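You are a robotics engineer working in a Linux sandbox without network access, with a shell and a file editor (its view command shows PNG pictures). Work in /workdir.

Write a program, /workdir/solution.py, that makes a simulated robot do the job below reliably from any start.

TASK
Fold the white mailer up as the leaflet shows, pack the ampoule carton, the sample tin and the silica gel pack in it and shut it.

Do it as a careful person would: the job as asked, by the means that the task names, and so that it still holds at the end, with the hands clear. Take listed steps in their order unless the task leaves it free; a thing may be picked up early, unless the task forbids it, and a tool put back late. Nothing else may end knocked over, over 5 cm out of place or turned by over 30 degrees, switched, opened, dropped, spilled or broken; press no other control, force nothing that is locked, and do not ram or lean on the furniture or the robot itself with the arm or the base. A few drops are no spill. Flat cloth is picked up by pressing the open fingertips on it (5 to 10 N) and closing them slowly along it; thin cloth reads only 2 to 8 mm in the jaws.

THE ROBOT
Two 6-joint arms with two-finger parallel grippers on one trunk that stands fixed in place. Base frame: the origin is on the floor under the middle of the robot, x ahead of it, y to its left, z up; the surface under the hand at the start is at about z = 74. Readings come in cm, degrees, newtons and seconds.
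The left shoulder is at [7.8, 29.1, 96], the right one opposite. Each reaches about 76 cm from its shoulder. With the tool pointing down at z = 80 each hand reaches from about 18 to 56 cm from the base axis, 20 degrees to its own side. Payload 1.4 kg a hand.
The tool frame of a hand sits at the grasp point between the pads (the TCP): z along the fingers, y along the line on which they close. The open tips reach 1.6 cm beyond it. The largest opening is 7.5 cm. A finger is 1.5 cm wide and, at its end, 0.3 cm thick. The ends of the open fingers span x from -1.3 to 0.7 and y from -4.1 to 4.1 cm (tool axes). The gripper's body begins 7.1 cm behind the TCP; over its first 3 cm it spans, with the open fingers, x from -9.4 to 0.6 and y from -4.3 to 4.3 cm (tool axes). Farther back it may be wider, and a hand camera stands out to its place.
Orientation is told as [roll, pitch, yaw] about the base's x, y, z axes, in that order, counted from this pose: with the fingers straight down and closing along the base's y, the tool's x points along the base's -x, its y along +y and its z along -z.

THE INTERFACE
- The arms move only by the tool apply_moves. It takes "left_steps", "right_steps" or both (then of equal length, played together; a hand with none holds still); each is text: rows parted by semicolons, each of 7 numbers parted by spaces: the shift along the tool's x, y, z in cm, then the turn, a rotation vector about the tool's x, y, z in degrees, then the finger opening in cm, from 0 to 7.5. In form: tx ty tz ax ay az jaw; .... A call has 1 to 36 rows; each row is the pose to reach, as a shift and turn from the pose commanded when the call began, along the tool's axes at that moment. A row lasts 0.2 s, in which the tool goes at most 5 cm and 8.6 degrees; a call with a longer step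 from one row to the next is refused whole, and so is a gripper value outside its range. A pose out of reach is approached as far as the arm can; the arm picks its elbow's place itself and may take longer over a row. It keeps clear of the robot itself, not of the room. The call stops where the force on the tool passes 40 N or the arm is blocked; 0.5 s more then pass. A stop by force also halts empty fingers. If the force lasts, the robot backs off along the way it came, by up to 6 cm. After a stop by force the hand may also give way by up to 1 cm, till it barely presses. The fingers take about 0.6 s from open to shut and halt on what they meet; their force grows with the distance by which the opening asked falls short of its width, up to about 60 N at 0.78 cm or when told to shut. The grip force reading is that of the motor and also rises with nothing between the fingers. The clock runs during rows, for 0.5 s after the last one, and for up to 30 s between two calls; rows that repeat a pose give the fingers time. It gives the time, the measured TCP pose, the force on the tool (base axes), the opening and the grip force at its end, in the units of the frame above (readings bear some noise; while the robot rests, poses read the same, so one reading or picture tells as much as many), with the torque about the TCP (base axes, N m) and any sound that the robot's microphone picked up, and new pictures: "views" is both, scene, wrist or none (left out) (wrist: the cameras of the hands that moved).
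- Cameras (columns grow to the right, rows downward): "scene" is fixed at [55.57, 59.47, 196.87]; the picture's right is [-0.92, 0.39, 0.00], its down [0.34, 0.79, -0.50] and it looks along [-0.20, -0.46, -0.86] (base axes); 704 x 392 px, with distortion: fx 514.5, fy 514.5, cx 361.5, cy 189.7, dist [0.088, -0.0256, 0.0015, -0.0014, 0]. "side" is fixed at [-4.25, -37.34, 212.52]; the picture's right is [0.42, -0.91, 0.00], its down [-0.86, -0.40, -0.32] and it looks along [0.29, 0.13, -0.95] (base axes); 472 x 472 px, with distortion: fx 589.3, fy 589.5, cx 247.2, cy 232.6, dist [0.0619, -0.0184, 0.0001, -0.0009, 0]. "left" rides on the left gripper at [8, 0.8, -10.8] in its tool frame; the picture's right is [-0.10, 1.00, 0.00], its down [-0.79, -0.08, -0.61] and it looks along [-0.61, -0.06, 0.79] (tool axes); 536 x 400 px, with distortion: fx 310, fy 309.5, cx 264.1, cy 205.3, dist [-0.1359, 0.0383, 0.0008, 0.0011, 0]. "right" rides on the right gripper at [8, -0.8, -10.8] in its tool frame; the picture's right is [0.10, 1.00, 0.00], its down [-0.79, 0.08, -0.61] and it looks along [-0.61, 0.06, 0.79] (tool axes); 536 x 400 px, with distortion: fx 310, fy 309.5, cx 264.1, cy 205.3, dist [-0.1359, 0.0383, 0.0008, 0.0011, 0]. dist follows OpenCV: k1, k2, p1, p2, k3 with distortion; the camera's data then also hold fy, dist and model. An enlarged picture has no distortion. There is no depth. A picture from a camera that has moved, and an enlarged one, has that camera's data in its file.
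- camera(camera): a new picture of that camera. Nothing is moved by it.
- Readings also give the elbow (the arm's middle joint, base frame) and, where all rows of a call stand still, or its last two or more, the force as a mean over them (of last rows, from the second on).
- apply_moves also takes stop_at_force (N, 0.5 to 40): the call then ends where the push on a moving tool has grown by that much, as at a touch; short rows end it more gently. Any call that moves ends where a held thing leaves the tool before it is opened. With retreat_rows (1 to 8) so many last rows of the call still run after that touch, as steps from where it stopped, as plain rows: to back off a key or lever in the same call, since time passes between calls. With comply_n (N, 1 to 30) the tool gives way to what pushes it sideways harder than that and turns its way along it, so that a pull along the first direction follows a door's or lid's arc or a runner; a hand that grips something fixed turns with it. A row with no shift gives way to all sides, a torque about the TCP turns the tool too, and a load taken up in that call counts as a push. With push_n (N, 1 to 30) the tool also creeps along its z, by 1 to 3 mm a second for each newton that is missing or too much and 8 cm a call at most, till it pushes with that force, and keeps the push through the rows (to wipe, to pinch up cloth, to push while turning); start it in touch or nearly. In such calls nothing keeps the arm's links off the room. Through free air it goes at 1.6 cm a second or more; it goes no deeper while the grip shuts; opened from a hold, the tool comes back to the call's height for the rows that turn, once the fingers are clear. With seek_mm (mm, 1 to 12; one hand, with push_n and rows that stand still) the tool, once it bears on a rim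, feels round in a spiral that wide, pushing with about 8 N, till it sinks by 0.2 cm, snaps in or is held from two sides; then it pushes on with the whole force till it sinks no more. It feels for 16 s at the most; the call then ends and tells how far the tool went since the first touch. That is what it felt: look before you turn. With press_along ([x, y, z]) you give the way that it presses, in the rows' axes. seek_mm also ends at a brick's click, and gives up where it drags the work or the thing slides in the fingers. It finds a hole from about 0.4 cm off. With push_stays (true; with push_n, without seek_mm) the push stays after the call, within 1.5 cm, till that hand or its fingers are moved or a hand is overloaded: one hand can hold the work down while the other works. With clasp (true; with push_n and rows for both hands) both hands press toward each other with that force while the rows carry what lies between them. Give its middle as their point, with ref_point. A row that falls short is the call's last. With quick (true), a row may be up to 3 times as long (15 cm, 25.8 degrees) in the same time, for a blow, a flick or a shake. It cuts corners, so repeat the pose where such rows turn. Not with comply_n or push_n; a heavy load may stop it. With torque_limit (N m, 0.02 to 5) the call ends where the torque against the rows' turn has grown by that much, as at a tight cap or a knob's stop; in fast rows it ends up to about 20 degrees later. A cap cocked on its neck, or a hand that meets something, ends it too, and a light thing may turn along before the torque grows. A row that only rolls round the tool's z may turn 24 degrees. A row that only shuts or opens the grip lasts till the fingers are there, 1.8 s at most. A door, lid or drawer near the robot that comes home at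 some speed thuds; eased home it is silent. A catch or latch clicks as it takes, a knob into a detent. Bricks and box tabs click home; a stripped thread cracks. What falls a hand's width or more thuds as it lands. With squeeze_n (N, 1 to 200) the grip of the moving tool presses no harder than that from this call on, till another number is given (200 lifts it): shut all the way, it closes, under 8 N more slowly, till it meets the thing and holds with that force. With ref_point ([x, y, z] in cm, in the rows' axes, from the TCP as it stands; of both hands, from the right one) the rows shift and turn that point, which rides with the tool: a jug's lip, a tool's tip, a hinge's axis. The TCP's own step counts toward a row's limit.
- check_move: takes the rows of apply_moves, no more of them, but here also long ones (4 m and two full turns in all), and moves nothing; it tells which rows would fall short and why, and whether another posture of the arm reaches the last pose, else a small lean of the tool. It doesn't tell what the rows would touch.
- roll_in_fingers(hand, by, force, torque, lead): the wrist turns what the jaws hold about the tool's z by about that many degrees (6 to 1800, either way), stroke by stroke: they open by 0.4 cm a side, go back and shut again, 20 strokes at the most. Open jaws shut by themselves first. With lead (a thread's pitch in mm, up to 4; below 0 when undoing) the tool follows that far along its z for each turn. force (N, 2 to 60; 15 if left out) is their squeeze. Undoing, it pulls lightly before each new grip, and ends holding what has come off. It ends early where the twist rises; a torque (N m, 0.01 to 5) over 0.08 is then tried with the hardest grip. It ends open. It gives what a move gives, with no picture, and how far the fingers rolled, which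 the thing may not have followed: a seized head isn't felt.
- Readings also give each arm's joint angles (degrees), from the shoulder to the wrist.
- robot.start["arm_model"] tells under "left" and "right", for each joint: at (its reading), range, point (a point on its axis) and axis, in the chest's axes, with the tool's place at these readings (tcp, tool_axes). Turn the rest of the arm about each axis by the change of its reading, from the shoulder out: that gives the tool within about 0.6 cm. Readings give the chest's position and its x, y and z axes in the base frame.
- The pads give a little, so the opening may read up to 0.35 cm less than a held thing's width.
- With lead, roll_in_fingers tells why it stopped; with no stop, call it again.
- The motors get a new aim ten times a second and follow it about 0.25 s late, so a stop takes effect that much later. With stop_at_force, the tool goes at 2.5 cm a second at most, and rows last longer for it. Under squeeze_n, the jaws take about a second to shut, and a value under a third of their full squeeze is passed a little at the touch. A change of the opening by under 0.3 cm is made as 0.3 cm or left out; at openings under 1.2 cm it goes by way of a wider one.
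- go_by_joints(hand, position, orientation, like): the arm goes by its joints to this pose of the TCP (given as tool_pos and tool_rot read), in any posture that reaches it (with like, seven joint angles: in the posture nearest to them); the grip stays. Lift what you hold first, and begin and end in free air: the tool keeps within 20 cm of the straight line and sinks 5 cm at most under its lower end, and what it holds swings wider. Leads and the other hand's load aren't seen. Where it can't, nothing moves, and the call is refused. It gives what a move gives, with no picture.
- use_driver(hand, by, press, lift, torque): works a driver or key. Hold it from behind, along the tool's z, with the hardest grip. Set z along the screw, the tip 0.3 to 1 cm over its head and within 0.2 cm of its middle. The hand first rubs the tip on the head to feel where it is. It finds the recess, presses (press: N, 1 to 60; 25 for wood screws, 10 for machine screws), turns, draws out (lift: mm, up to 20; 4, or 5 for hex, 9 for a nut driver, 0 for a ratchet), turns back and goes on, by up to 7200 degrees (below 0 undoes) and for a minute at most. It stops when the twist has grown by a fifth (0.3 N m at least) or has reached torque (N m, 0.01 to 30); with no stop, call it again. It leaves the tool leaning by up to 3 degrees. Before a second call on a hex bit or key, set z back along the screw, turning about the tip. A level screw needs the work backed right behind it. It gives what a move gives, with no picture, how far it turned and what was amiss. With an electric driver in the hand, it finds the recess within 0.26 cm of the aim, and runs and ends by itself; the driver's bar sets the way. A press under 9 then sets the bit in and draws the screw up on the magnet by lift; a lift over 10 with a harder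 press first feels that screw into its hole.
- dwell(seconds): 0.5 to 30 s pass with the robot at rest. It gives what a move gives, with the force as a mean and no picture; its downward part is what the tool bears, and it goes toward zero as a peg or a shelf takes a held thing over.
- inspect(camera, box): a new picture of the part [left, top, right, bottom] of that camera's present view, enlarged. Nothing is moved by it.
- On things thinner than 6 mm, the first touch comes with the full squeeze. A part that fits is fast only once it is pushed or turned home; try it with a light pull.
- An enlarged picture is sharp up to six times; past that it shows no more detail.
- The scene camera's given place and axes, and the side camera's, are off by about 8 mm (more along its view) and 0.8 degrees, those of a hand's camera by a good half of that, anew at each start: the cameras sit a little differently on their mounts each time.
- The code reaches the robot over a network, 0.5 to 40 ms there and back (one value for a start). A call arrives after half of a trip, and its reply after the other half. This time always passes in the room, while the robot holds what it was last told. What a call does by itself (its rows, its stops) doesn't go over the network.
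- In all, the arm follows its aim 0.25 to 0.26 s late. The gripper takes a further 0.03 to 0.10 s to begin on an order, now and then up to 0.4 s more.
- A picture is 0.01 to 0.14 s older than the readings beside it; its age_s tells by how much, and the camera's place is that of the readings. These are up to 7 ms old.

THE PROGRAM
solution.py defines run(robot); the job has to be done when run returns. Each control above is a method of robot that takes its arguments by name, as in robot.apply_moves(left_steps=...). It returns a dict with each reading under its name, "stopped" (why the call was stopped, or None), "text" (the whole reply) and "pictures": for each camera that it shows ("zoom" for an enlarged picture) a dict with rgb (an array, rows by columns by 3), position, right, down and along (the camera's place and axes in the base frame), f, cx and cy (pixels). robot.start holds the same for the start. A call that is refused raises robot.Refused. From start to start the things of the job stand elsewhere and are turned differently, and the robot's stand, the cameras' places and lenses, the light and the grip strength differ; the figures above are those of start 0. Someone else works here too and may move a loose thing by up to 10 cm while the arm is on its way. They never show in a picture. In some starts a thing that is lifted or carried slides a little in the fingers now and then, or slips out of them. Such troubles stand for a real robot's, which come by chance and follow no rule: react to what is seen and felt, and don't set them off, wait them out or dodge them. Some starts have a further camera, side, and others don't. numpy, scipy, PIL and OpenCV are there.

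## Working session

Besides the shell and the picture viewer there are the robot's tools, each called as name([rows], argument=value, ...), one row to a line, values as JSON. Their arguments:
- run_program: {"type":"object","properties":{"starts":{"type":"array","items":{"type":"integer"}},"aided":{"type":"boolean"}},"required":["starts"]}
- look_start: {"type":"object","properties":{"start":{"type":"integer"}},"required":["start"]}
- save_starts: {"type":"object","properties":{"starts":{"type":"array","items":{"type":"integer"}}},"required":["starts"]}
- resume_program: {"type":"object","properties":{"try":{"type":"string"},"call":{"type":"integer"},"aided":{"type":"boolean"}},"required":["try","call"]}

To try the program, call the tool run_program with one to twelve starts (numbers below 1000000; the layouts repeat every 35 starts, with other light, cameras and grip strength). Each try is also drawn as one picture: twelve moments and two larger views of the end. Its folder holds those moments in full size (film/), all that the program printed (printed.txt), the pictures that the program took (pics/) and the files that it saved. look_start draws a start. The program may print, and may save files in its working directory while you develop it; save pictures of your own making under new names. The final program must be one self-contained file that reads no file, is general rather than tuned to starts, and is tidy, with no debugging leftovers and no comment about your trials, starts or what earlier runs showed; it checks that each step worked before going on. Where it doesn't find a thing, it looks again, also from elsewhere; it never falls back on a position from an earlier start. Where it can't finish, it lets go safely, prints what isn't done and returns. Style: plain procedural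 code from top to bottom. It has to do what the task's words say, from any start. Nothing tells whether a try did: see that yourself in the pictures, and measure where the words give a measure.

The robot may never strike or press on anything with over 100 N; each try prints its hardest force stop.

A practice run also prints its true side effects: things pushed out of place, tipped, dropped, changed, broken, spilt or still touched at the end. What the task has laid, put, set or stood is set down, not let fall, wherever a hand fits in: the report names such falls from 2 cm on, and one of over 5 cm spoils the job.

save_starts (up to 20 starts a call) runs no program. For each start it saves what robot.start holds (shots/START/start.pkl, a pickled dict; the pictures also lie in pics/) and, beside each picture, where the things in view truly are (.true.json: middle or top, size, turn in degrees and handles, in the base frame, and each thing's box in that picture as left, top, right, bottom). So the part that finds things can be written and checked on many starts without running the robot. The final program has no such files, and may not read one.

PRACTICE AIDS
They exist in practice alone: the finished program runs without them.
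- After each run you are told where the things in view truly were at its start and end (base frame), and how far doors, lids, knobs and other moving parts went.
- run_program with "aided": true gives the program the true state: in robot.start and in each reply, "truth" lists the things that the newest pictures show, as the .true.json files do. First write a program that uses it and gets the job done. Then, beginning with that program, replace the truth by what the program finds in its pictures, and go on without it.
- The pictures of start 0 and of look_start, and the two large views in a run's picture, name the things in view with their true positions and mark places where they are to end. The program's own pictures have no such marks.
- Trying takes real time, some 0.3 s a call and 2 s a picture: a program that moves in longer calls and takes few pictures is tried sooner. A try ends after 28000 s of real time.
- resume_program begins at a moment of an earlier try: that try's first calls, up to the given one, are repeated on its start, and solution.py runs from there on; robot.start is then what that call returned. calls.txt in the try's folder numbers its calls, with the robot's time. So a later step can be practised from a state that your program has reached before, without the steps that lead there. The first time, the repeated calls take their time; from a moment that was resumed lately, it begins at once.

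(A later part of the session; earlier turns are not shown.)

```bash
cd /workdir; cat src/arrange.py src/pack.py src/steps.py exp/p1.py exp/full.py exp/common.py exp/mech.py
```

```text
# ---------------------------------------------------------------- getting to know the place
# Poses from which the left hand looks over the table: fingertips, [roll, pitch, yaw] and opening.
VIEWS = [((27, 28, 100), (0, 10, 0), 7.5), ((36, 30, 100), (0, -18, 5), 0), ((34, 17, 97), (5, -12, -35), 7.5),
         ((38, 20, 92), (22, -5, -75), 7.5), ((30, 22, 96), (-10, 0, 20), 0), ((38, 12, 99), (0, -15, -20), 0)]


def go_to_view(side, number, jaw=None):
    tip, rpy, opening = VIEWS[number]
    swing(hand_on(side), np.multiply(tip, (1, -side, 1)), from_rpy(np.multiply(rpy, (-side, 1, -side))),
          opening if jaw is None else jaw)


def look_around(views):
    """Pictures from the scene camera with the hands out of its way, and from each hand at these views."""
    for side in (-1, 1):
        go_to_view(side, 0)
    S["scene"] = look("scene")
    shots = [S["scene"]]
    for side in (-1, 1):
        for number in views:
            go_to_view(side, number)
            shots.append(look(hand_on(side)))
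        go_to_view(side, 0)
    return shots


def add_sightings(shots, places):
    """Calibrate anew with the shots that show the flat blank near these places. Gives how many of them each camera took."""
    S["lays"].append(S["box"].copy())
    sighted = [shot for shot, place in zip(shots, places) if sight_blank(shot, place)]
    for shot in sighted:
        if shot.get("jaw", 0) > 7:
            shot["tips"] = fingertips_in(shot)
    S["sightings"] += sighted
    calibrate()
    return [sum(shot["name"] == name and shot["misfit"] < 3 for shot in sighted) for name in CAMERAS]


def get_bearings():
    """Learn the table's colour, find the blank, calibrate on it, map the table and find the things to pack."""
    shots = []
    for views in ((0, 1, 2, 3), (4, 5, 2, 3)):
        new = look_around(views)
        shots += new
        for name in CAMERAS:
            S["tints"][name] = np.median([table_tone(shot)[0] for shot in shots if shot["name"] == name])
        S["box"] = find_blank([prepare(shot) for shot in new])
        if min(add_sightings(new, map(seeming_place, new)) - np.array([2, 2, 1])) >= 0:
            map_table([prepare(shot) for shot in shots])
            if all([find_thing(name, new) for name in THINGS]):
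                return
    raise Trouble("the mailer and the three things to pack were not all found")


def calibrate_closely():
    """Look at the flat blank from nearby, with the wrists turned in many ways."""
    shots = []
    for side in (-1, 1):
        go_to_view(-side, 0)
        for roll, pitch, yaw, z in ((0, 0, -30, 88), (20, -10, -70, 82), (-20, -30, -40, 80), (-10, 15, -80, 84),
                                    (10, 10, 10, 81), (15, -25, 20, 84)):
            rot = from_rpy([-side * roll, pitch, -side * yaw])
            gaze, eye = rot @ (-0.35, 0, 0.93), rot @ (8, 0, -12.4)
            tip = W(0, 0, 0) - eye - gaze * (TABLE - z - eye[2]) / gaze[2]
            tip[0] = max(tip[0], 26)
            if is_free(hand_on(side), tip, rot, 7.5):
                swing(hand_on(side), tip, rot, 7.5)
                shots.append(look(hand_on(side)))
    go_to_view(1, 0)
    shots.append(look("scene"))
    if min(add_sightings(shots, [S["box"]] * len(shots))[:2]) < 2:
        raise Trouble("the blank could not be made out from nearby")
    take_stock()


def is_free(hand, tip, rot, jaw):
    """Whether a hand reaches this pose and keeps off the robot's shelf and off what stands on the table."""
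    way = tip - S["arm"][hand]["points"][0]
    bearing, heading = np.degrees(np.arctan2((way[1], -rot[1, 0]), (way[0], -rot[0, 0])))
    q, miss = solve(hand, tip, rot, np.array([-bearing, 40, 80, 40, 90, np.clip(wrap(heading - bearing), -100, 100)]))
    balls = arm_balls(hand, q, jaw)
    x, _, z, radius = balls.T
    return miss < 0.05 and not (((x - radius < 15.3) & (z - radius < 86))
                                | ((value_at(S["room"], balls) < radius + 0.5) & (z - radius < TABLE + 27))).any()


# ---------------------------------------------------------------- picking up and setting down
def hand_for(name):
    return "right" if name == "gel pack" else "left"


def grip_pose(place, heading, lean, bank=0, floor=0):
    """The fingertips' pose on a thing that lies at place, floor cm above the table."""
    rot = turn(Z, heading) @ turn(X, bank) @ turn(Y, -lean) @ DOWN
    return np.r_[place[:2], TABLE + floor + 0.95 + 0.007 * abs(lean) + 0.04 * abs(bank)] + 0.6 * rot[:, 2], rot


def can_grip(name, place, *attitude):
    tip, rot = grip_pose(place, *attitude)
    fingers = tip + np.outer((-3.6, -2.6, 2.6, 3.6), rot[:, 1])
    return (all(outside_of(other, spot, fingers).min() > 0.8 for other, spot in S["things"].items() if other != name)
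            and all(is_free(hand_for(name), tip - back * rot[:, 2], rot, 7.5) for back in (0, 7)))


def choose_grip(name, turns):
    """The handiest grip on a thing: by how much the hand is turned from its long side, its lean and its bank."""
    place = S["things"][name]
    way = place[:2] - S["arm"][hand_for(name)]["points"][0, :2]
    askew = place[2] - np.degrees(np.arctan2(way[1], way[0]))
    grips = [(wrap(askew + turned), turned, lean, bank) for turned in (range(0, 360, 20) if name == "tin" else turns)
             for lean in range(-15, 41, 5) for bank in (0, 9, -9) if abs(wrap(askew + turned)) < 125]
    for _, turned, lean, bank in sorted(grips, key=lambda grip: abs(grip[0]) / 3 + abs(grip[2] - 16) + 4 * abs(grip[3])):
        if can_grip(name, place, place[2] + turned, lean, bank):
            return turned, lean, bank
    return None


def seek(name):
    """Find a thing that is not where it was."""
    for views in ((0, 1), (2, 4, 5)):
        if find_thing(name, look_around(views)):
            return
    raise Trouble("the %s is nowhere to be seen" % name)


def width_across(name, turned):
    return THINGS[name][turned % 180 == 0]


def pick_up(name, turns):
    """Look at a thing from close by, grip it and lift it a little. Gives the grip."""
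    hand = hand_for(name)
    for _ in range(6):
        grip = choose_grip(name, turns)
        if grip is None:
            raise Trouble("the %s lies where it cannot be gripped" % name)
        before, width = S["things"][name], width_across(name, grip[0])
        tip, rot = grip_pose(before, before[2] + grip[0], *grip[1:])
        swing(hand, tip - 7 * rot[:, 2], rot, 7.5)
        if not find_thing(name, [look(hand)]):
            seek(name)
            continue
        place = S["things"][name]
        place[2] = before[2] + wrap(2 * (place[2] - before[2])) / 2
        if np.abs((place - before) / (1.5, 1.5, 8)).max() > 1:
            continue
        tip, rot = grip_pose(place, place[2] + grip[0], *grip[1:])
        move({hand: [(tip - 2.5 * rot[:, 2], rot, 7.5)]}, step=1.5)
        move({hand: [(tip, rot, 7.5)]}, step=0.5, stop_at_force=15)
        move({hand: [(tip, rot, 0)] * 2}, squeeze_n=25)
        if abs(S["reply"][hand + "_width"] - width + 0.1) < 0.45:
            return grip
        let_go(hand, 7.5)
    raise Trouble("the %s could not be gripped" % name)


def let_go(hand, jaw):
    p, rot = meant_pose(hand)[:2]
    move({hand: [(p, rot, jaw)] * 3}, squeeze_n=200)
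    shift(hand, -2.5 * rot[:, 2], -8 * rot[:, 2], step=1.2)


def carry(name, path, step=1.5, **options):
    """Take the held thing through poses (tip, axes)."""
    hand = hand_for(name)
    move({hand: [(tip, rot, 0) for tip, rot in path]}, step=step, carrying=True, **options)
    if S["reply"][hand + "_width"] < 2.5:
        raise Trouble("the %s slipped out of the fingers" % name)


def set_down(name, tip, rot):
    hand = hand_for(name)
    carry(name, [(tip + 0.6 * Z, rot), (tip - 0.1 * Z, rot)], 0.35, stop_at_force=10)
    let_go(hand, S["reply"][hand + "_width"] + 0.9)


def move_aside(name, unwanted):
    """Put a thing at the spot where it is least in the way, unless it would gain little by that."""
    length, width = THINGS[name][:2]
    shape = outside_of(name, (0, 0, 90 * (name == "gel pack")), patch_of((0, 0), 4, CELL)) < 0.3
    taken = drawn(blank_mask(S["box"][2], 1.5), S["box"]) | (S["room"] < 3) | ~on_table(CELLS, 0.3)
    for other, place in S["things"].items():
        taken |= (outside_of(other, place, CELLS) < 2.5) & (other != name)
    home = (37, -35 if name == "gel pack" else 35)
    cost = (maximum_filter(unwanted + 99 * taken + 0.4 * ~on_table(CELLS, 2), footprint=shape)
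            + 0.03 * np.linalg.norm(CELLS - home, axis=2))
    now = unwanted[outside_of(name, S["things"][name], CELLS) < 0.3].max()
    better = np.nonzero(cost[::2, ::2] < now - 1)
    spots = CELLS[::2, ::2][better][np.argsort(cost[::2, ::2][better])]
    hand = hand_for(name)
    spots = spots[(np.abs(np.linalg.norm(spots - S["arm"][hand]["points"][0, :2], axis=1) - 37) < 13) & (spots[:, 0] > 28)]
    if not len(spots):
        return False
    turned, lean, bank = pick_up(name, (90, 270) if name == "gel pack" else (0, 180))
    spot = next((spot for spot in spots[:60] if can_grip(name, spot, 0, lean)), None)
    if spot is None:
        raise Trouble("there is no room for the %s" % name)
    start, (tip, rot) = meant_pose(hand), grip_pose(spot, 0, lean)
    carry(name, [(start[0] + 3.5 * Z, start[1]), (tip + 3.5 * Z, rot)])
    set_down(name, tip, rot)
    S["things"][name] = np.r_[spot, -turned]
    find_thing(name, [look(hand)])
    return True


# ---------------------------------------------------------------- sliding the blank to where it can be folded
def rim_of_blank(places):
    """Points round the flat blank, for places of any shape (..., 3)."""
    a, rim = np.radians(places[..., 2:]), OUTLINE[::4]
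    return np.stack([places[..., :1] + np.cos(a) * rim[:, 0] - np.sin(a) * rim[:, 1],
                     places[..., 1:2] + np.sin(a) * rim[:, 0] + np.cos(a) * rim[:, 1]], -1)


def work_place():
    """Where both hands reach all creases, the front wall lies on the table and there is room on both sides."""
    places = np.array([(max(38.3, S["edges"][0, 0] + 10.3), y, -85.5) for y in np.arange(-4, 7.1, 0.5)])
    room = np.minimum(*(value_at(S["room"], rim_of_blank(places + drift)).min(1) for drift in (0, (0.3, -0.5, -6))))
    cost = 0.1 * np.abs(places[:, 1]) + (3 - room).clip(0) + 0.5 * (40 + places[:, 1] - S["edges"][1, 1]).clip(0)
    return places[cost.argmin()]


def plan_slide(goal):
    """Places that lead the blank to goal, clear of what stands about, on the table and, if it can, clear of the things."""
    places = goal + np.moveaxis(np.mgrid[-10:21, -28:24, 0:360:6], 0, -1)
    rim = rim_of_blank(places)
    danger = 20 * (3.5 - np.minimum(S["room"], CELLS[..., 0] - 9).clip(0, 3.5)) ** 2
    for name, place in S["things"].items():
        danger += 2 * (outside_of(name, place, CELLS) < 2.5)
    middle = rim[..., 0].mean(-1)
    cost = 1 + value_at(danger, rim).max(-1) + 5 * (S["edges"][0, 0] + 9 - middle).clip(0) + 0.2 * (middle - 46).clip(0)
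    steps = [step for step in np.mgrid[-1:2, -1:2, -1:2].reshape(3, -1).T if step.any()]
    cost[[0, -1]] = cost[:, [0, -1]] = np.inf
    left = np.full(cost.shape, np.inf)
    left[10, 28, 0] = 0
    for _ in range(70):
        for step in steps:
            left = np.minimum(left, np.roll(left, -step, (0, 1, 2)) + cost * np.linalg.norm(step * (1, 1, 1.5)))
    cell = np.round((S["box"] - places[0, 0, 0]) / (1, 1, 6)).astype(int)
    cell = np.r_[np.clip(cell[:2], 1, np.array(cost.shape[:2]) - 2), cell[2] % 60]
    path = [places[tuple(cell)]]
    while left[tuple(cell)] > 0:
        cell = min(((cell + step) % cost.shape for step in steps), key=lambda near: left[tuple(near)])
        path.append(places[tuple(cell)])
    return path


def slide(change):
    """Press on the blank with both shut hands and slide it by change = (x, y, turn). The pads creep, so they go farther."""
    middle, twist = W(0, 0, CARD), 1.8 * change[2] + np.clip(2 * change[2], -2, 2)

    def pose(centre, side, part):
        way = np.r_[change[:2], 0] + (turn(Z, change[2]) - np.eye(3)) @ (centre - middle)
        way *= 1.4 + 0.5 / max(np.linalg.norm(way), 0.5)
        tip = centre + part * way - turn(Z, twist * (part - 0.5)) @ Y * side * 10.5
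        return tip, from_rpy([0, -np.interp(tip[0], [28, 36, 45, 54], [-2, 12, 14, 30]), 20 * side]), 0

    def fit_to_press(centre):
        tips = np.array([[pose(centre, side, part)[0] for side in (-1, 1)] for part in (0, 1)])
        slid = (box_frame(S["box"] + change)[0] - tips[1]) @ -box_frame(S["box"] + change)[1]
        on_card = all((panel_at(point + patch_of((0, 0), 1.6, 0.8)) >= 0).mean() > 0.75 for point in (*B(tips[0])[:, :2], *slid[:, :2]))
        return on_card and on_table(tips[..., :2], 1.5).all() and all(
            is_free(hand_on(side), *pose(centre, side, part)) for side in (-1, 1) for part in (0, 1))

    centres = at_height(patch_of(middle, 16, 1), CARD).reshape(-1, 3)
    centres = centres[np.argsort(np.linalg.norm((centres - middle) * 0.4, axis=1) + np.linalg.norm(centres[:, :2] - (38, 0), axis=1))]
    centre = next(filter(fit_to_press, centres), None)
    if centre is None:
        raise Trouble("the hands find no hold on the blank")

    def both(*stations, **options):
        move({hand_on(side): [(pose(centre, side, part)[0] + up * Z, *pose(centre, side, part)[1:]) for part, up in stations]
              for side in (-1, 1)}, **options)

    both((0, 6), (0, 1.2))
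    both((0, -0.1), step=0.3)
    both(*[(part, -0.1) for part in np.r_[0, 0, np.linspace(0, 1, 5), 1, 1]], step=0.7, push_n=4,
         press_along=(S["aim"]["left"][1].T @ -Z).tolist())
    both((1, 7))
    for hand in HANDS:
        take_up_aim(hand)
    S["box"] = S["box"] + change
    S["box"][2] = wrap(S["box"][2])


def make_room():
    """Slide the blank to the work place, and put the things aside that would be in the way."""
    goal, sliding = work_place(), False
    reserved = distance_to(np.any([drawn(blank_mask(goal[2] - drift), goal + (drift / 10, 0, 0)) for drift in (0, 8, 16)], 0))
    for _ in range(40):
        path = plan_slide(goal)
        changes = [np.r_[place[:2] - S["box"][:2], wrap(place[2] - S["box"][2])] for place in path]
        count = next((i for i, change in enumerate(changes) if i > 1 and np.abs(change / (4.5, 4.5, 20)).max() > 1), len(path))
        swept = [drawn(blank_mask(place[2]), place) for place in path]
        unwanted = (6 - reserved).clip(0) + sum((2.5 - distance_to(np.any(part, 0))).clip(0) for part in (swept, swept[:count]))
        if any(move_aside(name, unwanted) for name in THINGS):
            sliding = False
            for side in (-1, 1):
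                go_to_view(side, 0)
        elif np.abs(changes[-1] / (0.6, 1, 3)).max() < 1:
            return
        else:
            if not sliding:
                for side in (-1, 1):
                    swing(hand_on(side), (33, -14 * side, 88), from_rpy([0, -12, 20 * side]), 0)
            sliding = True
            slide(changes[count - 1])
            survey()
    raise Trouble("the blank did not come to its place")
# ---------------------------------------------------------------- packing
# For each thing, in the order of packing: how far right of the tray's middle it comes down and ends,
# the hand's heading there, and the least and the most that the hand may lean.
BERTHS = {"carton": (0.9, 0.9, 90, 12, 28), "tin": (-5.1, -3.7, 0, 0, 20), "gel pack": (5.9, 4.9, 180, 0, 15)}


def pack_thing(name):
    """Carry a thing low over the table, lift it over the wall, lower it beside its neighbour and close up."""
    entry, x, heading, least, most = BERTHS[name]
    hand = hand_for(name)
    side = 1 if hand == "right" else -1
    go_to_view(-side, 0)
    _, lean, _ = pick_up(name, (90, 270) if name == "gel pack" else (0, 180))
    tilt = abs(np.clip(lean, least, most) - lean)
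    tip, rot = grip_pose(W(x, 0.35, 0), S["box"][2] + heading, np.clip(lean, least, most), 0, CARD + 0.02 * tilt)
    start = meant_pose(hand)
    carry(name, [(start[0] + 3.5 * Z, start[1])] + [(tip + V(across - x, 0, up), rot) for across, up in
                 ((19 * side, 3.5), (16 * side, 8), (entry, 8), (entry, 3))])
    carry(name, [(tip + V(entry - x, 0, 1), rot)], 0.5, stop_at_force=10)
    set_down(name, tip, rot)
    S["things"][name] = np.r_[W(x, 0.35, 0)[:2], S["box"][2] + 90]


def pack():
    for name in BERTHS:
        pack_thing(name)
        S.setdefault("views", []).append(look(hand_for(name)))
        take_stock()
        S["views"] += S["took"]
# ---------------------------------------------------------------- the job
def until(done, step, ranges, what, tries=3):
    """Do a step, again if need be, until the pictures show it done.

    ranges holds (least, meant, most) for the angle of each crease that the step may bend."""
    for _ in range(tries):
        if done(S["angles"]):
            return
        before = dict(S["angles"])
        try:
            step()
            take_stock(ranges)
        except Trouble as trouble:
            print("%s: %s" % (what, trouble))
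            back_off()
            take_stock({name: (low, before[name], high) for name, (low, _, high) in ranges.items()})
    if not done(S["angles"]):
        raise Trouble(what + " did not succeed")


def fold_walls():
    until(lambda a: a["wing L"] > 18, lift_wing, {"wing L": (0, 28, 60)}, "lifting the lid wing")
    until(lambda a: a["front"] > 11, crease_front, {"front": (0, 16, 40)}, "creasing the front wall")
    until(lambda a: a["back"] > 76, fold_back,
          {"back": (0, 87, 100), "lid": (-50, -33, 10), "back ear L": (-60, -33, 0), "back ear R": (-60, -42, 0)},
          "folding the back wall")
    until(lambda a: a["front"] > 79, fold_front,
          {"front": (0, 86, 100), "front ear L": (-60, -33, 0), "front ear R": (-60, -33, 0)}, "folding the front wall")


def fold_all_ears():
    for side in (-1, 1):
        ears = [named("front ear", side), named("back ear", side)]
        until(lambda a: min(a[ear] for ear in ears) > 62, lambda: fold_ears(side),
              {"front": (62, 79, 92), "back": (62, 77, 92), **dict.fromkeys(ears, (-60, 79, 100))},
              "folding the %s ears in" % hand_on(side))
    until(lambda a: min(a["front"], a["back"]) > 77, straighten_walls, {"front": (62, 85, 92), "back": (62, 83, 92)},
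          "standing the walls upright")


def fold_sides():
    for side in (1, -1):
        wall, top, inner = (named(panel, side) for panel in ("wall", "top", "inner"))
        until(lambda a: wall in S["locked"] or (a[wall] > 80 and a[top] + a[inner] > 150), lambda: fold_side(side),
              {wall: (0, 90, 92), inner: (0, 98, 100)}, "folding the %s side" % hand_on(side))


def shut():
    until(lambda a: a["back"] + a["lid"] > 175, shut_lid, {"lid": (-40, 91, 95)}, "shutting the lid")
def run(robot):
    restore(robot);staged([pack]);pickle.dump(dict(views=S.pop('views'),T=truth(robot.camera(camera='left')),T2=S['T']),open('views.pkl','wb'));staged([shut])
def run(robot):
    set_up(robot);S['verbose']=0
    staged([get_bearings,make_room,calibrate_closely,fold_walls,fold_all_ears,fold_sides,pack,shut])
import pickle, time
np.set_printoptions(precision=2, suppress=True, linewidth=160)
def truth(reply=None):
    return {t['name'].replace('white mailer ',''):t for t in (reply or S['reply']).get('truth',[])}
def true_box(T):
    m=T['white mailer'];c=np.array(m['centre']);a0=m['yaw'];es=[0];ws=[20]
    for k,t in T.items():
        if 'outer wall' in k:
            d=np.array(t['pivot'])-c; sg=1 if 'right' in k else -1
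            es.append(wrap(np.degrees(np.arctan2(sg*d[1],sg*d[0]))-a0));ws.append(d@d)
    return np.r_[c[:2],a0+np.average(es,weights=ws)]
def report(tag,cam=None):
    r=S['robot'].camera(camera='scene') if cam else S['reply']
    T=truth(r); m=T.get('white mailer',{})
    print('#',tag,'t',S['reply']['time'],m.get('centre'),m.get('yaw'),m.get('tilt'),{k:round(t['now']) for k,t in T.items() if abs(t.get('now',0))>0.6})
    return T
def extra():
    for l in S['reply']['text'].split('\n'):
        if not l.startswith(('left_','right_','time','chest','head','left joints','right joints')): print('   >>',l)
def save_state(name):
    pickle.dump({k:v for k,v in S.items() if k not in('robot','reply','took','shots')}|{'sightings':[{k:v for k,v in s.items() if k not in('rgb','white','hidden','tint','light')}|{'rgb':np.zeros((400,536,0))} for s in S['sightings']]},open(name+'.pkl','wb'))
def angs(*names):
    T=truth(); m=T.get('white mailer',{})
    return [T[n]['now'] if n in T else None for n in names],m.get('centre'),m.get('yaw'),m.get('tilt')
def zoom(tag,c=(0,2,4),r=20,cams=('scene','side')):
    ims=[]
    for cam in cams:
        key='cam_'+cam
        if key not in S: S[key]=look(cam)
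        sh=S[key];P=W(*c);u=project(sh,P)[0];k=r*sh['f'][0]/np.linalg.norm(P-sh['pose'][0])
        h,w=sh['rgb'].shape[:2]
        rep=S['robot'].inspect(camera=cam,box=[int(max(0,u[0]-k)),int(max(0,u[1]-k)),int(min(w,u[0]+k)),int(min(h,u[1]+k))])
        im=rep['pictures']['zoom']['rgb'];ims.append(cv2.resize(im,(int(500*im.shape[1]/im.shape[0]),500),interpolation=cv2.INTER_AREA))
    cv2.imwrite('z_%s.png'%tag,np.hstack(ims)[...,::-1])
def show(tag,*names):
    a=angs(*names);print('  ',tag,*[x for h in HANDS for x in(h[0],B(tip_pose(h)[0]).round(1),(np.array(S['reply'][h+'_contact_force'])@box_frame()[1]).round().astype(int))],*['-' if v is None else round(v) for v in a[0]],'|',*(a[1] or [])[:2],a[2],a[3] or '')
def guarded(f):
    def run(robot):
        restore(robot);S['strict']=True
        try: f()
        except Trouble as e:
            import traceback;print([(x.name,x.lineno) for x in traceback.extract_tb(e.__traceback__)],e);show('end');report('end','side');zoom('end',(0,0,4),22)
    return run
def mark(name): save_state(name);print('saved',name,'t',S['reply']['time'])
def peek(hand,tag,c,r):
    sh=look(hand);P=W(*c);u=project(sh,P)[0];k=r*sh['f'][0]/np.linalg.norm(P-sh['pose'][0]);h,w=sh['rgb'].shape[:2]
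    rep=S['robot'].inspect(camera=hand,box=[int(max(0,u[0]-k)),int(max(0,u[1]-k)),int(min(w,u[0]+k)),int(min(h,u[1]+k))])
    cv2.imwrite('z_%s.png'%tag,rep['pictures']['zoom']['rgb'][...,::-1])
TNAMES={'front wall':'front','back wall':'back','lid':'lid','tuck flap':'tuck'}
for w,c in(('left','L'),('right','R')):TNAMES.update({w+' outer wall':'wall '+c,w+' wall top':'top '+c,w+' inner wall':'inner '+c,w+' front ear':'front ear '+c,w+' back ear':'back ear '+c,w+' lid wing':'wing '+c})
def abbr(k): return {'wall':'O','wing':'W','top':'T','inner':'I'}.get(k[:-2],''.join(w[0] for w in k[:-2].split()))+k[-1] if k[-1] in 'LR' else k[0].upper() if k in('front','back') else k[0]
import inspect
real_survey=survey;real_look=look
def look(name,box=None):
    r=S['robot'].camera(camera=name) if box is None else S['robot'].inspect(camera=name,box=[int(v) for v in box])
    S.setdefault('T',{}).update(truth(r));sh=shot_of(name,r['pictures'][name if box is None else 'zoom']);S.setdefault('took',[]).append(sh)
    return sh
def log(*a): print(*a,file=open('detail.txt','a'))
def survey(ranges=None):
    S['T']={};S['took']=[];old=S['box'].copy();olda=dict(S['angles']);S['nsnap']=S.get('nsnap',0)+1;who=[f.function for f in inspect.stack()[1:4]];who='/'.join([w for w in who if w not in('take_stock','until','<lambda>','staged')][:2]);ok=False
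    try: real_survey(ranges);ok=True
    finally:
        T=S['T'];seen={TNAMES[k]:t['now'] for k,t in T.items() if k in TNAMES};tb=true_box(T)+S.get('boxoff',0) if 'white mailer' in T else S['box']
        pickle.dump(dict(tag=who,shots=[{k:v for k,v in s.items() if k not in('white','hidden','tint','light')} for s in S['took']],box=tb,old=old,olda=olda,ranges=ranges,ang={**S['angles'],**seen},seen=list(seen),error=S['error'],arm=S['arm'],tints=S['tints'],
            q={h:read_joints(h) for h in HANDS},jaw={h:S['reply'][h+'_width'] for h in HANDS}),open('snap%02d.pkl'%S['nsnap'],'wb'))
        e=S['box']-tb;e[2]=wrap(e[2]);A=S['angles'];f=S.get('fit',dict(found={0:0},seen={0:0}))
        bad=['%s%d(true %d)'%(abbr(k),round(A[k]),round(v)) for k,v in seen.items() if abs(A[k]-v)>(9 if k[:3] in('top','inn','win') else 5)]
        line=('%d %s t%.0f'%(S['nsnap'],who,S['reply']['time']),S['box'].round(1),'%d/%d'%(sum(f['found'].values()),sum(f['seen'].values())),' '.join('%s%d'%(abbr(k),round(A[k])) for k in (ranges or {}) if len(ranges)<8),*(['ERR',e.round(1)] if np.abs(e/(.3,.3,1.2)).max()>1 else []),*bad,'' if ok else 'FAILED')
        log(*line,f.get('spread'),{abbr(k):round(v) for k,v in seen.items() if abs(v)>2},T.get('white mailer',{}).get('tilt'))
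        if not ok or bad or 'ERR' in line[4:5] or S.get('verbose') and inspect.stack()[1].function=='take_stock':print(*line)
def staged(stages):
    try:
        for f in stages:f();S.pop('took',0);save_state(f.__name__);log('saved',f.__name__,S['reply']['time'])
        print('DONE locked',len(S['locked']),'t',S['reply']['time'])
    except Trouble as e:
        import traceback;print([(x.name,x.lineno) for x in traceback.extract_tb(e.__traceback__)][1:],e)
real_send=send
def send(rows,**k):
    try: return real_send(rows,**k)
    except Trouble as e:
        log('TROUBLE t',S['reply']['time'],[(f.function,f.lineno) for f in inspect.stack()[1:5]],[l[:300] for l in S['reply']['text'].split('\n') if 'out of reach' in l or 'stopped' in l],{h:(B(tip_pose(h)[0]).round(1),force(h)) for h in HANDS});raise
def wshow(tag,names):
    T=truth(S['robot'].camera(camera='scene'));m=T['white mailer']
    print(tag,*[x for h in HANDS for x in(h[0],B(tip_pose(h)[0]).round(1),(force(h)@box_frame()[1]).round().astype(int))],' '.join('%s%d'%(abbr(TNAMES[k]),round(t['now'])) for k,t in T.items() if k in TNAMES and abbr(TNAMES[k]) in names),m['centre'][:2],m['yaw'],m['tilt'] or '')
TN={'carton':'ampoule carton','tin':'sample tin','gel pack':'silica gel pack'}
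def spy(name,show=lambda a,r:r):
    f=globals()[name]
    def g(*a,**k):
        try:r=f(*a,**k)
        except Trouble as e:log('  ',name,'TROUBLE',e);raise
        log('  ',name,'t%.0f'%S['reply']['time'],show(a,r));return r
    globals()[name]=g
def thing_err(a,r):
    T=S.get('T',{}).get(TN[a[0]]);p=S['things'].get(a[0])
    if T is None or p is None:return a[0],r,p
    e=p-np.r_[T['centre'][:2],T['yaw']]-S.get('boxoff',0);e[2]=0 if a[0]=='tin' else (e[2]+90)%180-90
    return '%s %s %s err %s tilt %s'%(a[0],r,p.round(1),e.round(1),T.get('tilt'))
def after_cal(a,r):
    if 'white mailer' in S.get('T',{}):S['boxoff']=S['box']-true_box(S['T']);S['boxoff'][2]=wrap(S['boxoff'][2])
    return '%s of %d off %s misfit %s'%(np.array(r),len(a[0]),S.get('boxoff'),np.array([s['misfit'] for s in S['sightings']]).round(1))
spy('find_thing',thing_err);spy('add_sightings',after_cal);spy('work_place',lambda a,r:(r,S['edges'].ravel()));spy('slide',lambda a,r:a[0]);spy('pick_up',lambda a,r:(a[0],r,S['reply'][hand_for(a[0])+'_width'],float(tip_pose(hand_for(a[0]))[0][2].round(2)),force(hand_for(a[0]))))
spy('set_down',lambda a,r:(a[0],a[1]));spy('seek',lambda a,r:a)
```

```bash
cd /workdir; cat src/fold.py src/lid.py
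```

```text
# ---------------------------------------------------------------- folding the tray
def lift_wing():
    """Bend the left lid wing up by its edge, so that a finger can get under the blank there."""
    hold("right", 1, 17.5, att(118, 35), 22)
    holding = meant_pose("right")
    rot, jaw, inward, radius = att(90, 20, -14), 3, V(1, 0, 0), 5.67
    corners = tip_corners(rot, jaw)
    lowest = corners[corners[:, 2] < corners[:, 2].min() + 0.3]
    edge = W(-13.88, 19.2, 0) - Z * corners[:, 2].min() - inward * (lowest @ inward).max()

    def at(angle, overlap, up=0):
        a = np.radians(angle)
        return edge + (radius * (1 - np.cos(a)) + overlap) * inward + (radius * np.sin(a) + up) * Z, rot, jaw

    def countering(newtons):
        return (*holding[:3], holding[3] - newtons * inward)

    swing("left", *at(0, -0.35, 6))
    move({"left": [at(0, -0.35, 0.8)]})
    move({"left": [at(0, -0.35, -0.25)]}, step=0.3)
    edge = edge + (tip_pose("left")[0] - edge)[2] * Z
    move({"left": [at(0, -0.35, -0.05), at(0, 3.4, 0.07)], "right": [countering(0), countering(6)]}, step=0.4)
    move({"left": [at(0, 3.4, 0.97)]}, step=0.12)
    move({"left": [at(angle, 3.4, 0.1) for angle in np.linspace(15, 34, 4)]}, step=0.35)
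    move({"left": [at(34, -2.2), at(0, -1, 1)], "right": [countering(0)]}, step=1.2)
    move({"left": [at(0, -1, 0.1)]}, step=0.3)
    move({"left": [at(0, 2, 0.15), at(15, 2.2, -0.2), at(30, 2, -0.6), at(45, 1.4, -1)], "right": [countering(3)]}, step=0.5)
    move({"left": [at(angle, 0.9, -1.3) for angle in (55, 62, 70)], "right": [countering(0)]}, step=0.7)
    shift("left", V(-5, 0, 0), V(-7, 0, 2), step=1)
    let_up("right", 5)


def under_lid(crease, angle):
    """The left hand's pose under the lid when all beyond a crease has been lifted by this angle."""
    rot = keyed([0, 90, 130], [(95, 12, -56), (80, 0, -50), (80, 5, -35)])(angle)
    p = against("lid", {crease: angle}, -6.6, 18.5, rot) + V(np.interp(angle, [0, 20, 50], [-2.6, -1.3, 0]), 0, 0)
    return np.r_[p[:2], max(p[2], TABLE + 0.9)], rot, 0


def slip_under_wing():
    rot = under_lid("back", 0)[1]
    swing("left", W(-19, 18.5, 6), rot, 0)
    move({"left": [(W(-17, 18.5, 3), rot, 0), (W(-14.5, 18.5, 0.7), rot, 0), (W(-11, 18.5, 0.7), rot, 0)]}, step=1)


def crease_front():
    """Pin the front wall and lift the rest of the blank, so that the wall stays up far enough for a finger."""
    hold("right", 0, -9, att(168, 22), jaw=4.2)
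    slip_under_wing()
    move({"left": [under_lid("base", angle) for angle in (2, 6, 12, 20)]}, step=0.7)
    move({"left": [under_lid("base", angle) for angle in np.linspace(28, 60, 5)]}, step=1.5)
    move({"left": [under_lid("base", angle) for angle in (50, 40, 30, 20, 10, 2)]}, step=2)
    shift("left", V(-7, 0, 0), V(-11, 0, 6), step=2)
    let_up("right", 5)


def fold_back():
    """Fold the back wall far over, so that it springs back upright. The holding hand bends the lid back meanwhile."""
    hold("right", 3, -3, att(125, 22, -27), 22)
    slip_under_wing()
    move({"left": [under_lid("back", angle) for angle in (2, 6, 12, 20, 30, 45)]}, step=0.8)
    move({"left": [under_lid("back", angle) for angle in np.linspace(55, 110, 7)]}, step=1.5)

    def at(angle, newtons, ahead=0, y=11.3, rot=att(5, 15, -32)):
        return contact("back", {"back": angle}, -4.5, y, rot), rot, 0, newtons * normal("back", {"back": angle + ahead})

    move({"left": [at(111, 3, 0, 14.5, att(42, 8, -36)), at(113, 5)]}, step=0.7)
    move({"left": [at(125, 6), at(135, 9)]}, step=0.4)
    for knot in ((145, 18, 5), (151, 22, 5), (156, 26), (160, 29), (162, 30)):
        if np.linalg.norm(force("left")) < 31:
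            move({"left": [at(*knot)] * 2}, step=0.3)
    move({"left": [at(*knot) for knot in ((152, 8, 5), (140, 5, 5), (130, 3), (115, 2), (100, 0), (80, 0))]}, step=0.6)
    shift("left", V(-14, 2, -1))
    move({"left": [(W(-22, 0, 12), att(45, 20, -10), 0)]})
    let_up("right", 7)


def fold_front():
    """Get a finger under the front wall and fold it far over, so that it springs back upright."""
    hold("right", 5.5, 2, att(180, 25, -4), above=8)

    def at(angle, newtons=0, ahead=0, deeper=0):
        rot = keyed([17, 85, 150, 170], [(176, 14, -17), (174, 26, -15), (171, 34, -8), (171, 32, -4)], -1)(angle)
        p = against("front", {"front": angle}, -4.5, -np.interp(angle, [100, 140], [11, 11.5]), rot) + V(0, deeper, 0)
        return p, rot, 0, newtons * normal("front", {"front": angle + ahead})

    rot = at(0)[1]
    swing("left", W(-10, -12, 11), att(4, 14, 8), 0)
    move({"left": [(W(-4.5, -13.4, 8), rot, 0), (W(-4.5, -13.4, 3), rot, 0)]})
    if S["angles"]["front"] < 45:
        move({"left": [(W(-4.5, -13.2, 0.5), rot, 0)]}, step=1)
        move({"left": [(W(-4.5, -11.5, 0.5), rot, 0), (W(-4.5, -10, 0.6), rot, 0), at(30, deeper=1.8), at(45, deeper=1.5)]},
             step=0.4)
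    move({"left": [at(60, 5), at(75, 5)]}, step=0.6)
    survey({"front": (20, max(70, S["angles"]["front"]), 95)})
    move({"left": [at(angle, 5) for angle in (90, 105, 120, 135)]}, step=0.6)
    for knot in ((145, 13, 10), (153, 17, 10), (158, 20, 5), (162, 23)):
        if np.linalg.norm(force("left")) < 29:
            move({"left": [at(*knot)] * 2}, step=0.3)
    move({"left": [at(*knot) for knot in ((152, 8, 5), (140, 5, 5), (120, 3), (100, 1), (85,), (75,))]}, step=0.6)
    shift("left", V(0, -2.5, 0), V(-3, -3, 7))
    let_up("right", 9)


# The hand's attitudes while an ear is at -45, 25, 95, 128 and 160 degrees, told as for the right hand.
EAR_ATTITUDES = {
    "back ear R": [(0, -45, -2), (30, -4, 29), (38, 0, 33), (48, 6, 35), (48, 14, 42)],
    "back ear L": [(95, 4, 52), (83, 18, 47), (74, 23, 33), (60, 23, 32), (52, 20, 35)],
    "front ear R": [(39, 11, 0), (45, 11, 5), (130, 27, 16), (149, 39, 26), (179, 35, 17)],
    "front ear L": [(22, 2, 12), (52, 18, 25), (96, 36, 36), (150, 39, 23), (180, 35, 17)]}


def fold_ear(side, wall):
    hand, name = hand_on(side), named(wall + " ear", side)
    first = min(S["angles"][name] - 4, 40)

    def at(angle, gap=0):
        angles = {**S["angles"], name: angle}
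        rot = keyed([-45, 25, 95, 128, 160], EAR_ATTITUDES[name], side)(angle)
        y = np.interp(angle, [-45, 25, 95, 140], [7.8 if name == "back ear L" else 9.6, 8.4 if wall == "back" else 9, 9.3, 8.3])
        p = (against if angle < 100 else contact)(name, angles, 13.4 * side, y if wall == "back" else -y, rot)
        return p - gap * normal(name, angles), rot, 0

    p, rot, _ = at(first, 1.1)
    way = -5 * rot[:, 2] if wall == "back" else V(2 * side, 0, 4.5)
    swing(hand, W(22 * side, 0, 11), att(75, 5, 25, side), 0)
    swing(hand, p + 1.7 * way + Z, rot, 0)
    move({hand: [(p + way, rot, 0), (p, rot, 0), at(first, 0.2)]}, step=1.2)
    move({hand: [at(angle) for angle in np.linspace(first, 145, 13)[1:]]}, step=0.8)
    move({hand: [at(160)] * 2}, step=0.4)
    move({hand: [at(angle) for angle in np.linspace(160, 72, 6)[1:]]}, step=1.2)
    shift(hand, V(2 * side, 0, 1), V(7 * side, 0, 7))


def pin_base(side):
    """Hold the base down from inside with the hand of this side."""
    if side > 0:
        hold("right", 5.5, 2, att(180, 25, -4), 18, above=9)
    else:
        hold("left", -4.5, -0.5, att(0, 25), 16, above=9)


def fold_ears(side):
    """Fold the back ear and the front ear of one side far over, so that they stay in."""
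    pin_base(-side)
    for wall in ("back", "front"):
        if S["angles"][named(wall + " ear", side)] < 62:
            fold_ear(side, wall)
    let_up(hand_on(-side), 9)


def straighten_walls():
    """Folding the ears leans the front and back walls outward; push them upright again."""
    pin_base(-1)

    def front(angle, newtons=0):
        rot = att(176, 20, -15)
        return against("front", {"front": angle}, 5, -10.5, rot), rot, 0, newtons * normal("front", {"front": angle})

    def back(angle, newtons=0):
        rot = att(0, -45, 5)
        return contact("back", {"back": angle}, 8, 9.3, rot), rot, 0, newtons * normal("back", {"back": angle})

    p, rot = front(58)[:2]
    swing("right", p + 7 * Z, rot, 0)
    move({"right": [front(58), front(68)]})
    move({"right": [front(85, 2), front(97, 5), front(97, 5), front(85, 1), front(72)]}, step=0.4)
    move({"right": [(p + 7 * Z, rot, 0)]})
    p, rot = back(55)[:2]
    swing("right", W(22, 0, 10), att(60, 0, 20), 0)
    swing("right", p + V(12, 0, 5), rot, 0)
    move({"right": [(p + V(6, 0, 0), rot, 0), back(55), back(68)]}, step=1.2)
    move({"right": [back(85, 3), back(97, 7), back(97, 7), back(85, 1), back(70)]}, step=0.4)
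    move({"right": [(p + V(6, 0, 0), rot, 0), (p + V(12, 0, 5), rot, 0)]})
    swing("right", W(22, 0, 12), att(70, 5, 20), 0)
    let_up("left", 9)


def front_grip(side, angle, jaw=0, up=0):
    """The pose in which a hand has the front wall between its fingers while the wall stands at this angle."""
    return W(*on_panel("front", {"front": angle}, 2.5 * side, -9.4 - up)), turn(V(1, 0, 0), 90 - angle) @ att(180, 33, 0, side), jaw


def tilt_front(side, start, end):
    """Turn the front wall, which the hand of this side grips, from one angle to another."""
    hand = hand_on(side)
    p, rot, jaw, push = meant_pose(hand)
    p = p + front_grip(side, end)[0] - front_grip(side, start)[0]
    move({hand: [(p, turn(V(1, 0, 0), start - end) @ rot, jaw, push)]}, step=0.3)
    S["angles"]["front"] = end


def pinch(hand, pose):
    """Come down astride a wall and shut the jaws on it. pose(jaw, up) gives the hand's pose."""
    swing(hand, *pose(3.5, 7.5))
    before = S["box"]
    survey()
    if np.abs((S["box"] - before) / (2, 2, 6)).max() > 1:
        raise Trouble("the mailer has been moved")
    move({hand: [pose(3.5, 6), pose(3.5, 0)]}, step=1.2)
    move({hand: [pose(0, 0)] * 3})
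    if not 0.1 < S["reply"][hand + "_width"] < 0.7:
        raise Trouble("the %s hand did not get hold of the card" % hand)


def raise_side(side, first):
    """Lift the tray a little by its front wall, slide a finger under the side flap and stand the outer wall up."""
    hand, holder, wall = hand_on(side), hand_on(-side), named("wall", side)
    front = S["angles"]["front"]
    pinch(holder, lambda jaw, up: front_grip(-side, front, jaw, up))
    survey()
    attitude = keyed([0, 45, 90], [(90, 8, 52), (90, 14, 50), (90, 22, 42)], side)
    p, rot, jaw, _ = meant_pose(holder)

    def low(x, y, z):
        return W(x * side, y, z), attitude(0), 0

    def at(angle):
        p = contact(named("inner", side), {wall: angle, named("top", side): 8}, 17.3 * side, -2, attitude(angle))
        return p, attitude(angle), 0, 4 * normal(wall, {wall: angle})

    swing(hand, *low(26, -3, 7))
    move({hand: [low(25.5, -3, 2), low(24.5, -3, 1)], holder: [(p, rot, jaw), (p + 2.5 * Z, rot, jaw)]}, step=1)
    move({hand: [low(22, -3, 1), low(21.8, -3, 2)]}, step=0.7)
    move({hand: [low(21.6, -3, 2.6)], holder: [(p, rot, jaw, -5 * Z)]}, step=0.4)
    if first:
        tilt_front(-side, front, 78)
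    press(holder, 16)
    S["angles"].update({named("top", side): 6, named("inner", side): 5})
    survey({wall: (-5, 7, 20)})
    if on_panel(named("inner", side), S["angles"], 22.9 * side, 0)[2] < 1.2:
        raise Trouble("the finger did not get under the side flap")
    move({hand: [low(20.8, -2.5, 4.3), low(19.5, -2.5, 5.6), low(17.5, -2.5, 5.6)]}, step=0.7)
    move({hand: [at(angle) for angle in (33, 45, 60, 75, 90)]}, step=0.5)
    S["angles"].update({named("front ear", side): 90, named("back ear", side): 90, named("top", side): 5})
    survey({wall: (30, 88, 92)})
    if S["angles"][wall] < 72:
        raise Trouble("the side wall did not come up")
    tilt_front(-side, 78 if first else front, 88)


def stand_back_wall(side):
    """Take the free back ear of this side between the fingers and pull the back wall upright by it."""
    hand, name = hand_on(side), named("back ear", side)
    wall, ear = S["angles"]["back"], S["angles"][name]

    def at(angle, ear_angle, jaw, up=0, newtons=0):
        rot = turn(V(1, 0, 0), angle - 90) @ att(90, 25, 0, side)
        p = W(*on_panel(name, {"back": angle, name: ear_angle}, 12.6 * side, 9.6))
        return p - up * rot[:, 2], rot, jaw, -newtons * Z

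    swing(hand, *at(wall, ear, 3.5, 8)[:3])
    move({hand: [at(wall, ear, 3.5)]}, step=1.2)
    move({hand: [at(wall, ear + 6, 0)] * 3})
    move({hand: [at(86, ear + 6, 0, 0, 1)] * 2 + [at(91, ear + 6, 0, 0, 3)] * 2}, step=0.3)
    unpinch(hand)


def seat_side(side, heights):
    """Squeeze the double wall and drag it down, once from each height, until its tabs click into their slots."""
    hand, rot, clicks = hand_on(side), att(90, 30, 0, side), S["clicks"]
    for x, z in heights:
        move({hand: [(W(x * side, -0.7, z), rot, 2.5)]}, step=0.5)
        set_jaw(hand, 0.8)
        move({hand: [(W(8.95 * side, -0.7, max(1.1, z - 1.1)), rot, 0.8, -10 * Z)] * 2}, step=0.3)
        set_jaw(hand, 2.5)
        if S["clicks"] > clicks:
            break
    set_jaw(hand, 3)
    move({hand: [(W(8.95 * side, -0.7, 9), rot, 3)]}, step=1.5)


def fold_side(side):
    """Stand a side wall up, roll its inner wall over the ears and seat it."""
    hand, holder = hand_on(side), hand_on(-side)
    wall, top, inner = (named(panel, side) for panel in ("wall", "top", "inner"))
    first, clicks = S["angles"][named("wall", -side)] < 70, S["clicks"]
    raise_side(side, first)
    attitude = keyed([0, 45, 90, 130, 180], [(90, 22, 42), (90, 22, 40), (90, 25, 28), (90, 28, 14), (90, 30, 2)], side)

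    def at(rolled):
        angles, rot = {wall: 90, top: min(rolled, 80), inner: max(rolled - 80, 0)}, attitude(rolled)
        x = np.interp(rolled, [45, 90, 120, 155], [18.8, 19.3, 19.85, 22]) * side
        span = np.interp(rolled, [40, 75, 180], [11.5, 9.6, 9.45]) - side * on_panel(inner, angles, x, 0, -CARD / 2)[0]
        jaw = max(0, span / abs(rot[:, 1] @ V(1, 0, 0)))
        push = np.interp(rolled, [0, 20, 75, 120], [4, 5, 4, 0]) * normal(inner, angles)
        return contact(inner, angles, x, -0.7, rot, jaw, finger=side), rot, jaw, push

    move({hand: [at(rolled) for rolled in np.r_[np.linspace(12, 75, 7), np.linspace(84, 120, 5)]]}, step=0.6)
    if first:
        unpinch(holder)
        stand_back_wall(-side)
    move({hand: [at(rolled) for rolled in np.linspace(128, 160, 5)]}, step=0.6)
    if not first:
        unpinch(holder)
    seat_side(side, [(8.6, 1.4)] + [(8.95, 2.6)] * 3)
    S["angles"].update({"back": 89, "front": 88, top: 81})
    if S["clicks"] > clicks:
        S["locked"].update({wall: 89.6, top: 82, inner: 97.3, named("front ear", side): 89.5, named("back ear", side): 89.5})
# ---------------------------------------------------------------- shutting the lid
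def tray_grip(jaw=0, up=0):
    return W(4, -5.9, 4.3 + up), att(180, 42), jaw


def hold_tray(goal):
    """Take the tray by its front wall with the right hand, bring it to goal and hold it down there."""
    pinch("right", tray_grip)
    start, path = S["box"], []
    for part in np.linspace(0, 1, 5):
        S["box"] = start + part * (goal - start)
        path.append(tray_grip(0, 0.3))
    move({"right": path + [tray_grip()]}, step=1)
    press("right", 10)
    survey()


def stand_lid():
    """Push the lid from behind until it stays nearly upright."""
    rot, first = att(0, -50, 0, -1), S["angles"]["lid"]

    def at(angle):
        return against("lid", {"back": 89, "lid": angle}, -6, 18.5, rot), rot, 0

    swing("left", W(-22, 2, 14), att(40, -10, 10, -1), 0)
    swing("left", at(min(first - 10, -22))[0] + V(-12, 0, 3), rot, 0)
    if first < -17:
        move({"left": [(at(first - 10)[0] + V(-6, 0, 0), rot, 0), at(first - 10)]}, step=1.5)
        move({"left": [at(angle) for angle in np.linspace(first, 22, 6)]}, step=0.8)
        move({"left": [at(0), at(-22)]}, step=1)
        shift("left", V(-10, 0, 0))
        S["angles"]["lid"] = -7
    survey()


def wing_pose(side, angle, lid, gap=0):
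    """The hand's pose while it folds a wing: one finger pushes the wing, the other waits behind the lid."""
    name, rot = named("wing", side), att(3, -55, 0, side)
    angles = {"back": 90, "lid": lid, name: angle}
    radius, y = np.interp(angle, [60, 130], [4.2, 3.5]), 17.2
    jaw = max(0, radius * np.sin(np.radians(angle)) + np.interp(angle, [0, 60, 100, 125], [0, 1.8, 1.8, 0.7]))
    if angle <= 90:
        p = against(name, angles, (8.21 + radius) * side, y, rot) + rot[:, 1] * side * jaw / 2
    else:
        p = contact(name, angles, (8.21 + radius) * side, y, rot, jaw, finger=-side)
    return p + gap * side * rot[:, 1], rot, jaw


def fold_wing(side, lid):
    """Fold a wing flat against the lid and squeeze both between the fingers."""
    hand = hand_on(side)
    p, rot, _ = wing_pose(side, 0, lid - 6, 1.2)
    swing(hand, p + V(6 * side, 0, 2), rot, 0)
    move({hand: [(p, rot, 0)]}, step=1.5)
    move({hand: [wing_pose(side, angle, lid) for angle in np.linspace(0, 90, 7)]}, step=0.8)
    move({hand: [wing_pose(side, angle, lid) for angle in (105, 120, 135, 150, 162)]}, step=0.6)
    if set_jaw(hand, 0.3) < 0.5:
        raise Trouble("the %s wing did not fold" % hand)
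    S["angles"].update({named("wing", side): 172, "lid": lid})


def leave_wing(side):
    hand = hand_on(side)
    set_jaw(hand, 2)
    move({hand: [wing_pose(side, angle, -1) for angle in (135, 115, 95, 85)]}, step=1)
    shift(hand, V(7 * side, 0, 3))
    S["angles"][named("wing", side)] = 97


def astride(lid, tuck, radius, wider=0, newtons=0, lean=25):
    """The right hand's pose with one finger on the tuck flap, radius from its crease, and the other behind the lid."""
    angles, tilt = {"back": 90, "lid": lid, "tuck": tuck}, np.interp(lid, [12, 55], [0, 38])
    across, face = turn(X, tilt) @ Y, panel_frames(angles)["lid"][0][:, 2]
    rot = turn(V(1, 0, 0), tilt) @ att(180, lean)
    finger = B(contact("tuck", angles, 1, 23.84 + radius, rot, 1, finger=1)) - across / 2
    to_crease = on_panel("lid", angles, 0, 23.84, -CARD / 2) - finger
    jaw = max(0, max(to_crease @ across, to_crease @ face / (across @ face)) + wider)
    return W(*(finger + across * jaw / 2)), rot, jaw, newtons * normal("tuck", angles)


def fold_tuck():
    """Fold the tuck flap well past square and keep it so between the right hand's fingers."""
    def at(tuck, newtons, wider=0):
        return astride(0.9 * newtons * np.cos(np.radians(tuck)), tuck, 4.4, wider, newtons, np.interp(tuck, [30, 110], [45, 25]))

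    p, rot = at(0, 0)[:2]
    swing("right", p + V(10, 1.5, -1), rot, 0)
    move({"right": [(p + V(6, 1.5, 1), rot, 0), (p + V(0, 1.5, 0), rot, 0)]}, step=1.5)
    knots = ((0, 0), (12, 6), (30, 8), (45, 8), (60, 8), (75, 8, 1), (90, 8, 1.5), (102, 7, 1.5), (112, 6, 1.2))
    move({"right": [at(*knot) for knot in knots]}, step=0.6)
    move({"right": [astride(0, tuck, 4.2) for tuck in (118, 126, 126)]}, step=0.6)


def brace_pose(x, gap, up=0):
    rot = att(95, -7, 50, -1)
    return contact("back", {"back": 90}, -x, 9.3, rot) + V(0, gap, up), rot, 0


def shut_lid():
    """Fold both wings and the tuck flap, lead them into the tray and press the lid down."""
    hold_tray(np.array([max(35, S["edges"][0, 0] + 7), np.clip(S["box"][1], -1, 3), -92]))
    stand_lid()
    fold_wing(-1, np.clip(S["angles"]["lid"] + 3, -12, 6))
    move({"left": [(*wing_pose(-1, 162, -1)[:2], 0)] * 2}, step=0.5)
    unpinch("right")
    move({"right": [(W(20, -4, 13), *meant_pose("right")[1:3])]})
    S["angles"]["lid"] = -2
    survey()
    fold_wing(1, -2)
    leave_wing(1)
    survey({"wing R": (40, 91, 115)})
    fold_tuck()
    survey({"tuck": (20, 121, 135)})
    if S["angles"]["tuck"] < 100:
        raise Trouble("the tuck flap did not fold")
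    leave_wing(-1)
    swing("left", W(-20, 6, 12), att(50, -20, 25, -1), 0)
    swing("left", *brace_pose(13, 2, 2))
    S["angles"]["wing L"] = 135
    survey()
    move({"left": [brace_pose(8, 1.5), brace_pose(3, 1.2)]}, step=1.5)
    move({"left": [brace_pose(3, -0.2)]}, step=0.4)
    knots = ((10, 126, 4.2), (22, 126, 4), (35, 126, 3.8), (48, 126, 3.6), (55, 126, 3.5), (62, 126, 3.4),
             (69, 126, 3.2), (71, 110, 2.8), (71, 100, 2.6))
    move({"right": [astride(*knot) for knot in knots]}, step=0.6)
    rot = turn(V(1, 0, 0), 25) @ att(180, 25)

    def on_lid(angle, newtons=0):
        return contact("lid", {"back": 90, "lid": angle}, 0, 21.6, rot, 6, finger=-1), rot, 6, -newtons * Z

    move({"right": [on_lid(71)]}, step=0.5)
    move({"right": [on_lid(78, 2), on_lid(86, 4), on_lid(91, 6), on_lid(92, 10), on_lid(92, 10)]}, step=0.4)
    move({"right": [on_lid(85), on_lid(70)]}, step=1)
    shift("right", 7 * Z)
    shift("left", V(0, 1.5, 0), V(-10, 2, 3))
    swing("left", W(-22, 2, 13), att(90, 10, 25, -1), 0)
    S["angles"].update({"back": 91, "tuck": 88, "wing L": 100, "wing R": 91})
```

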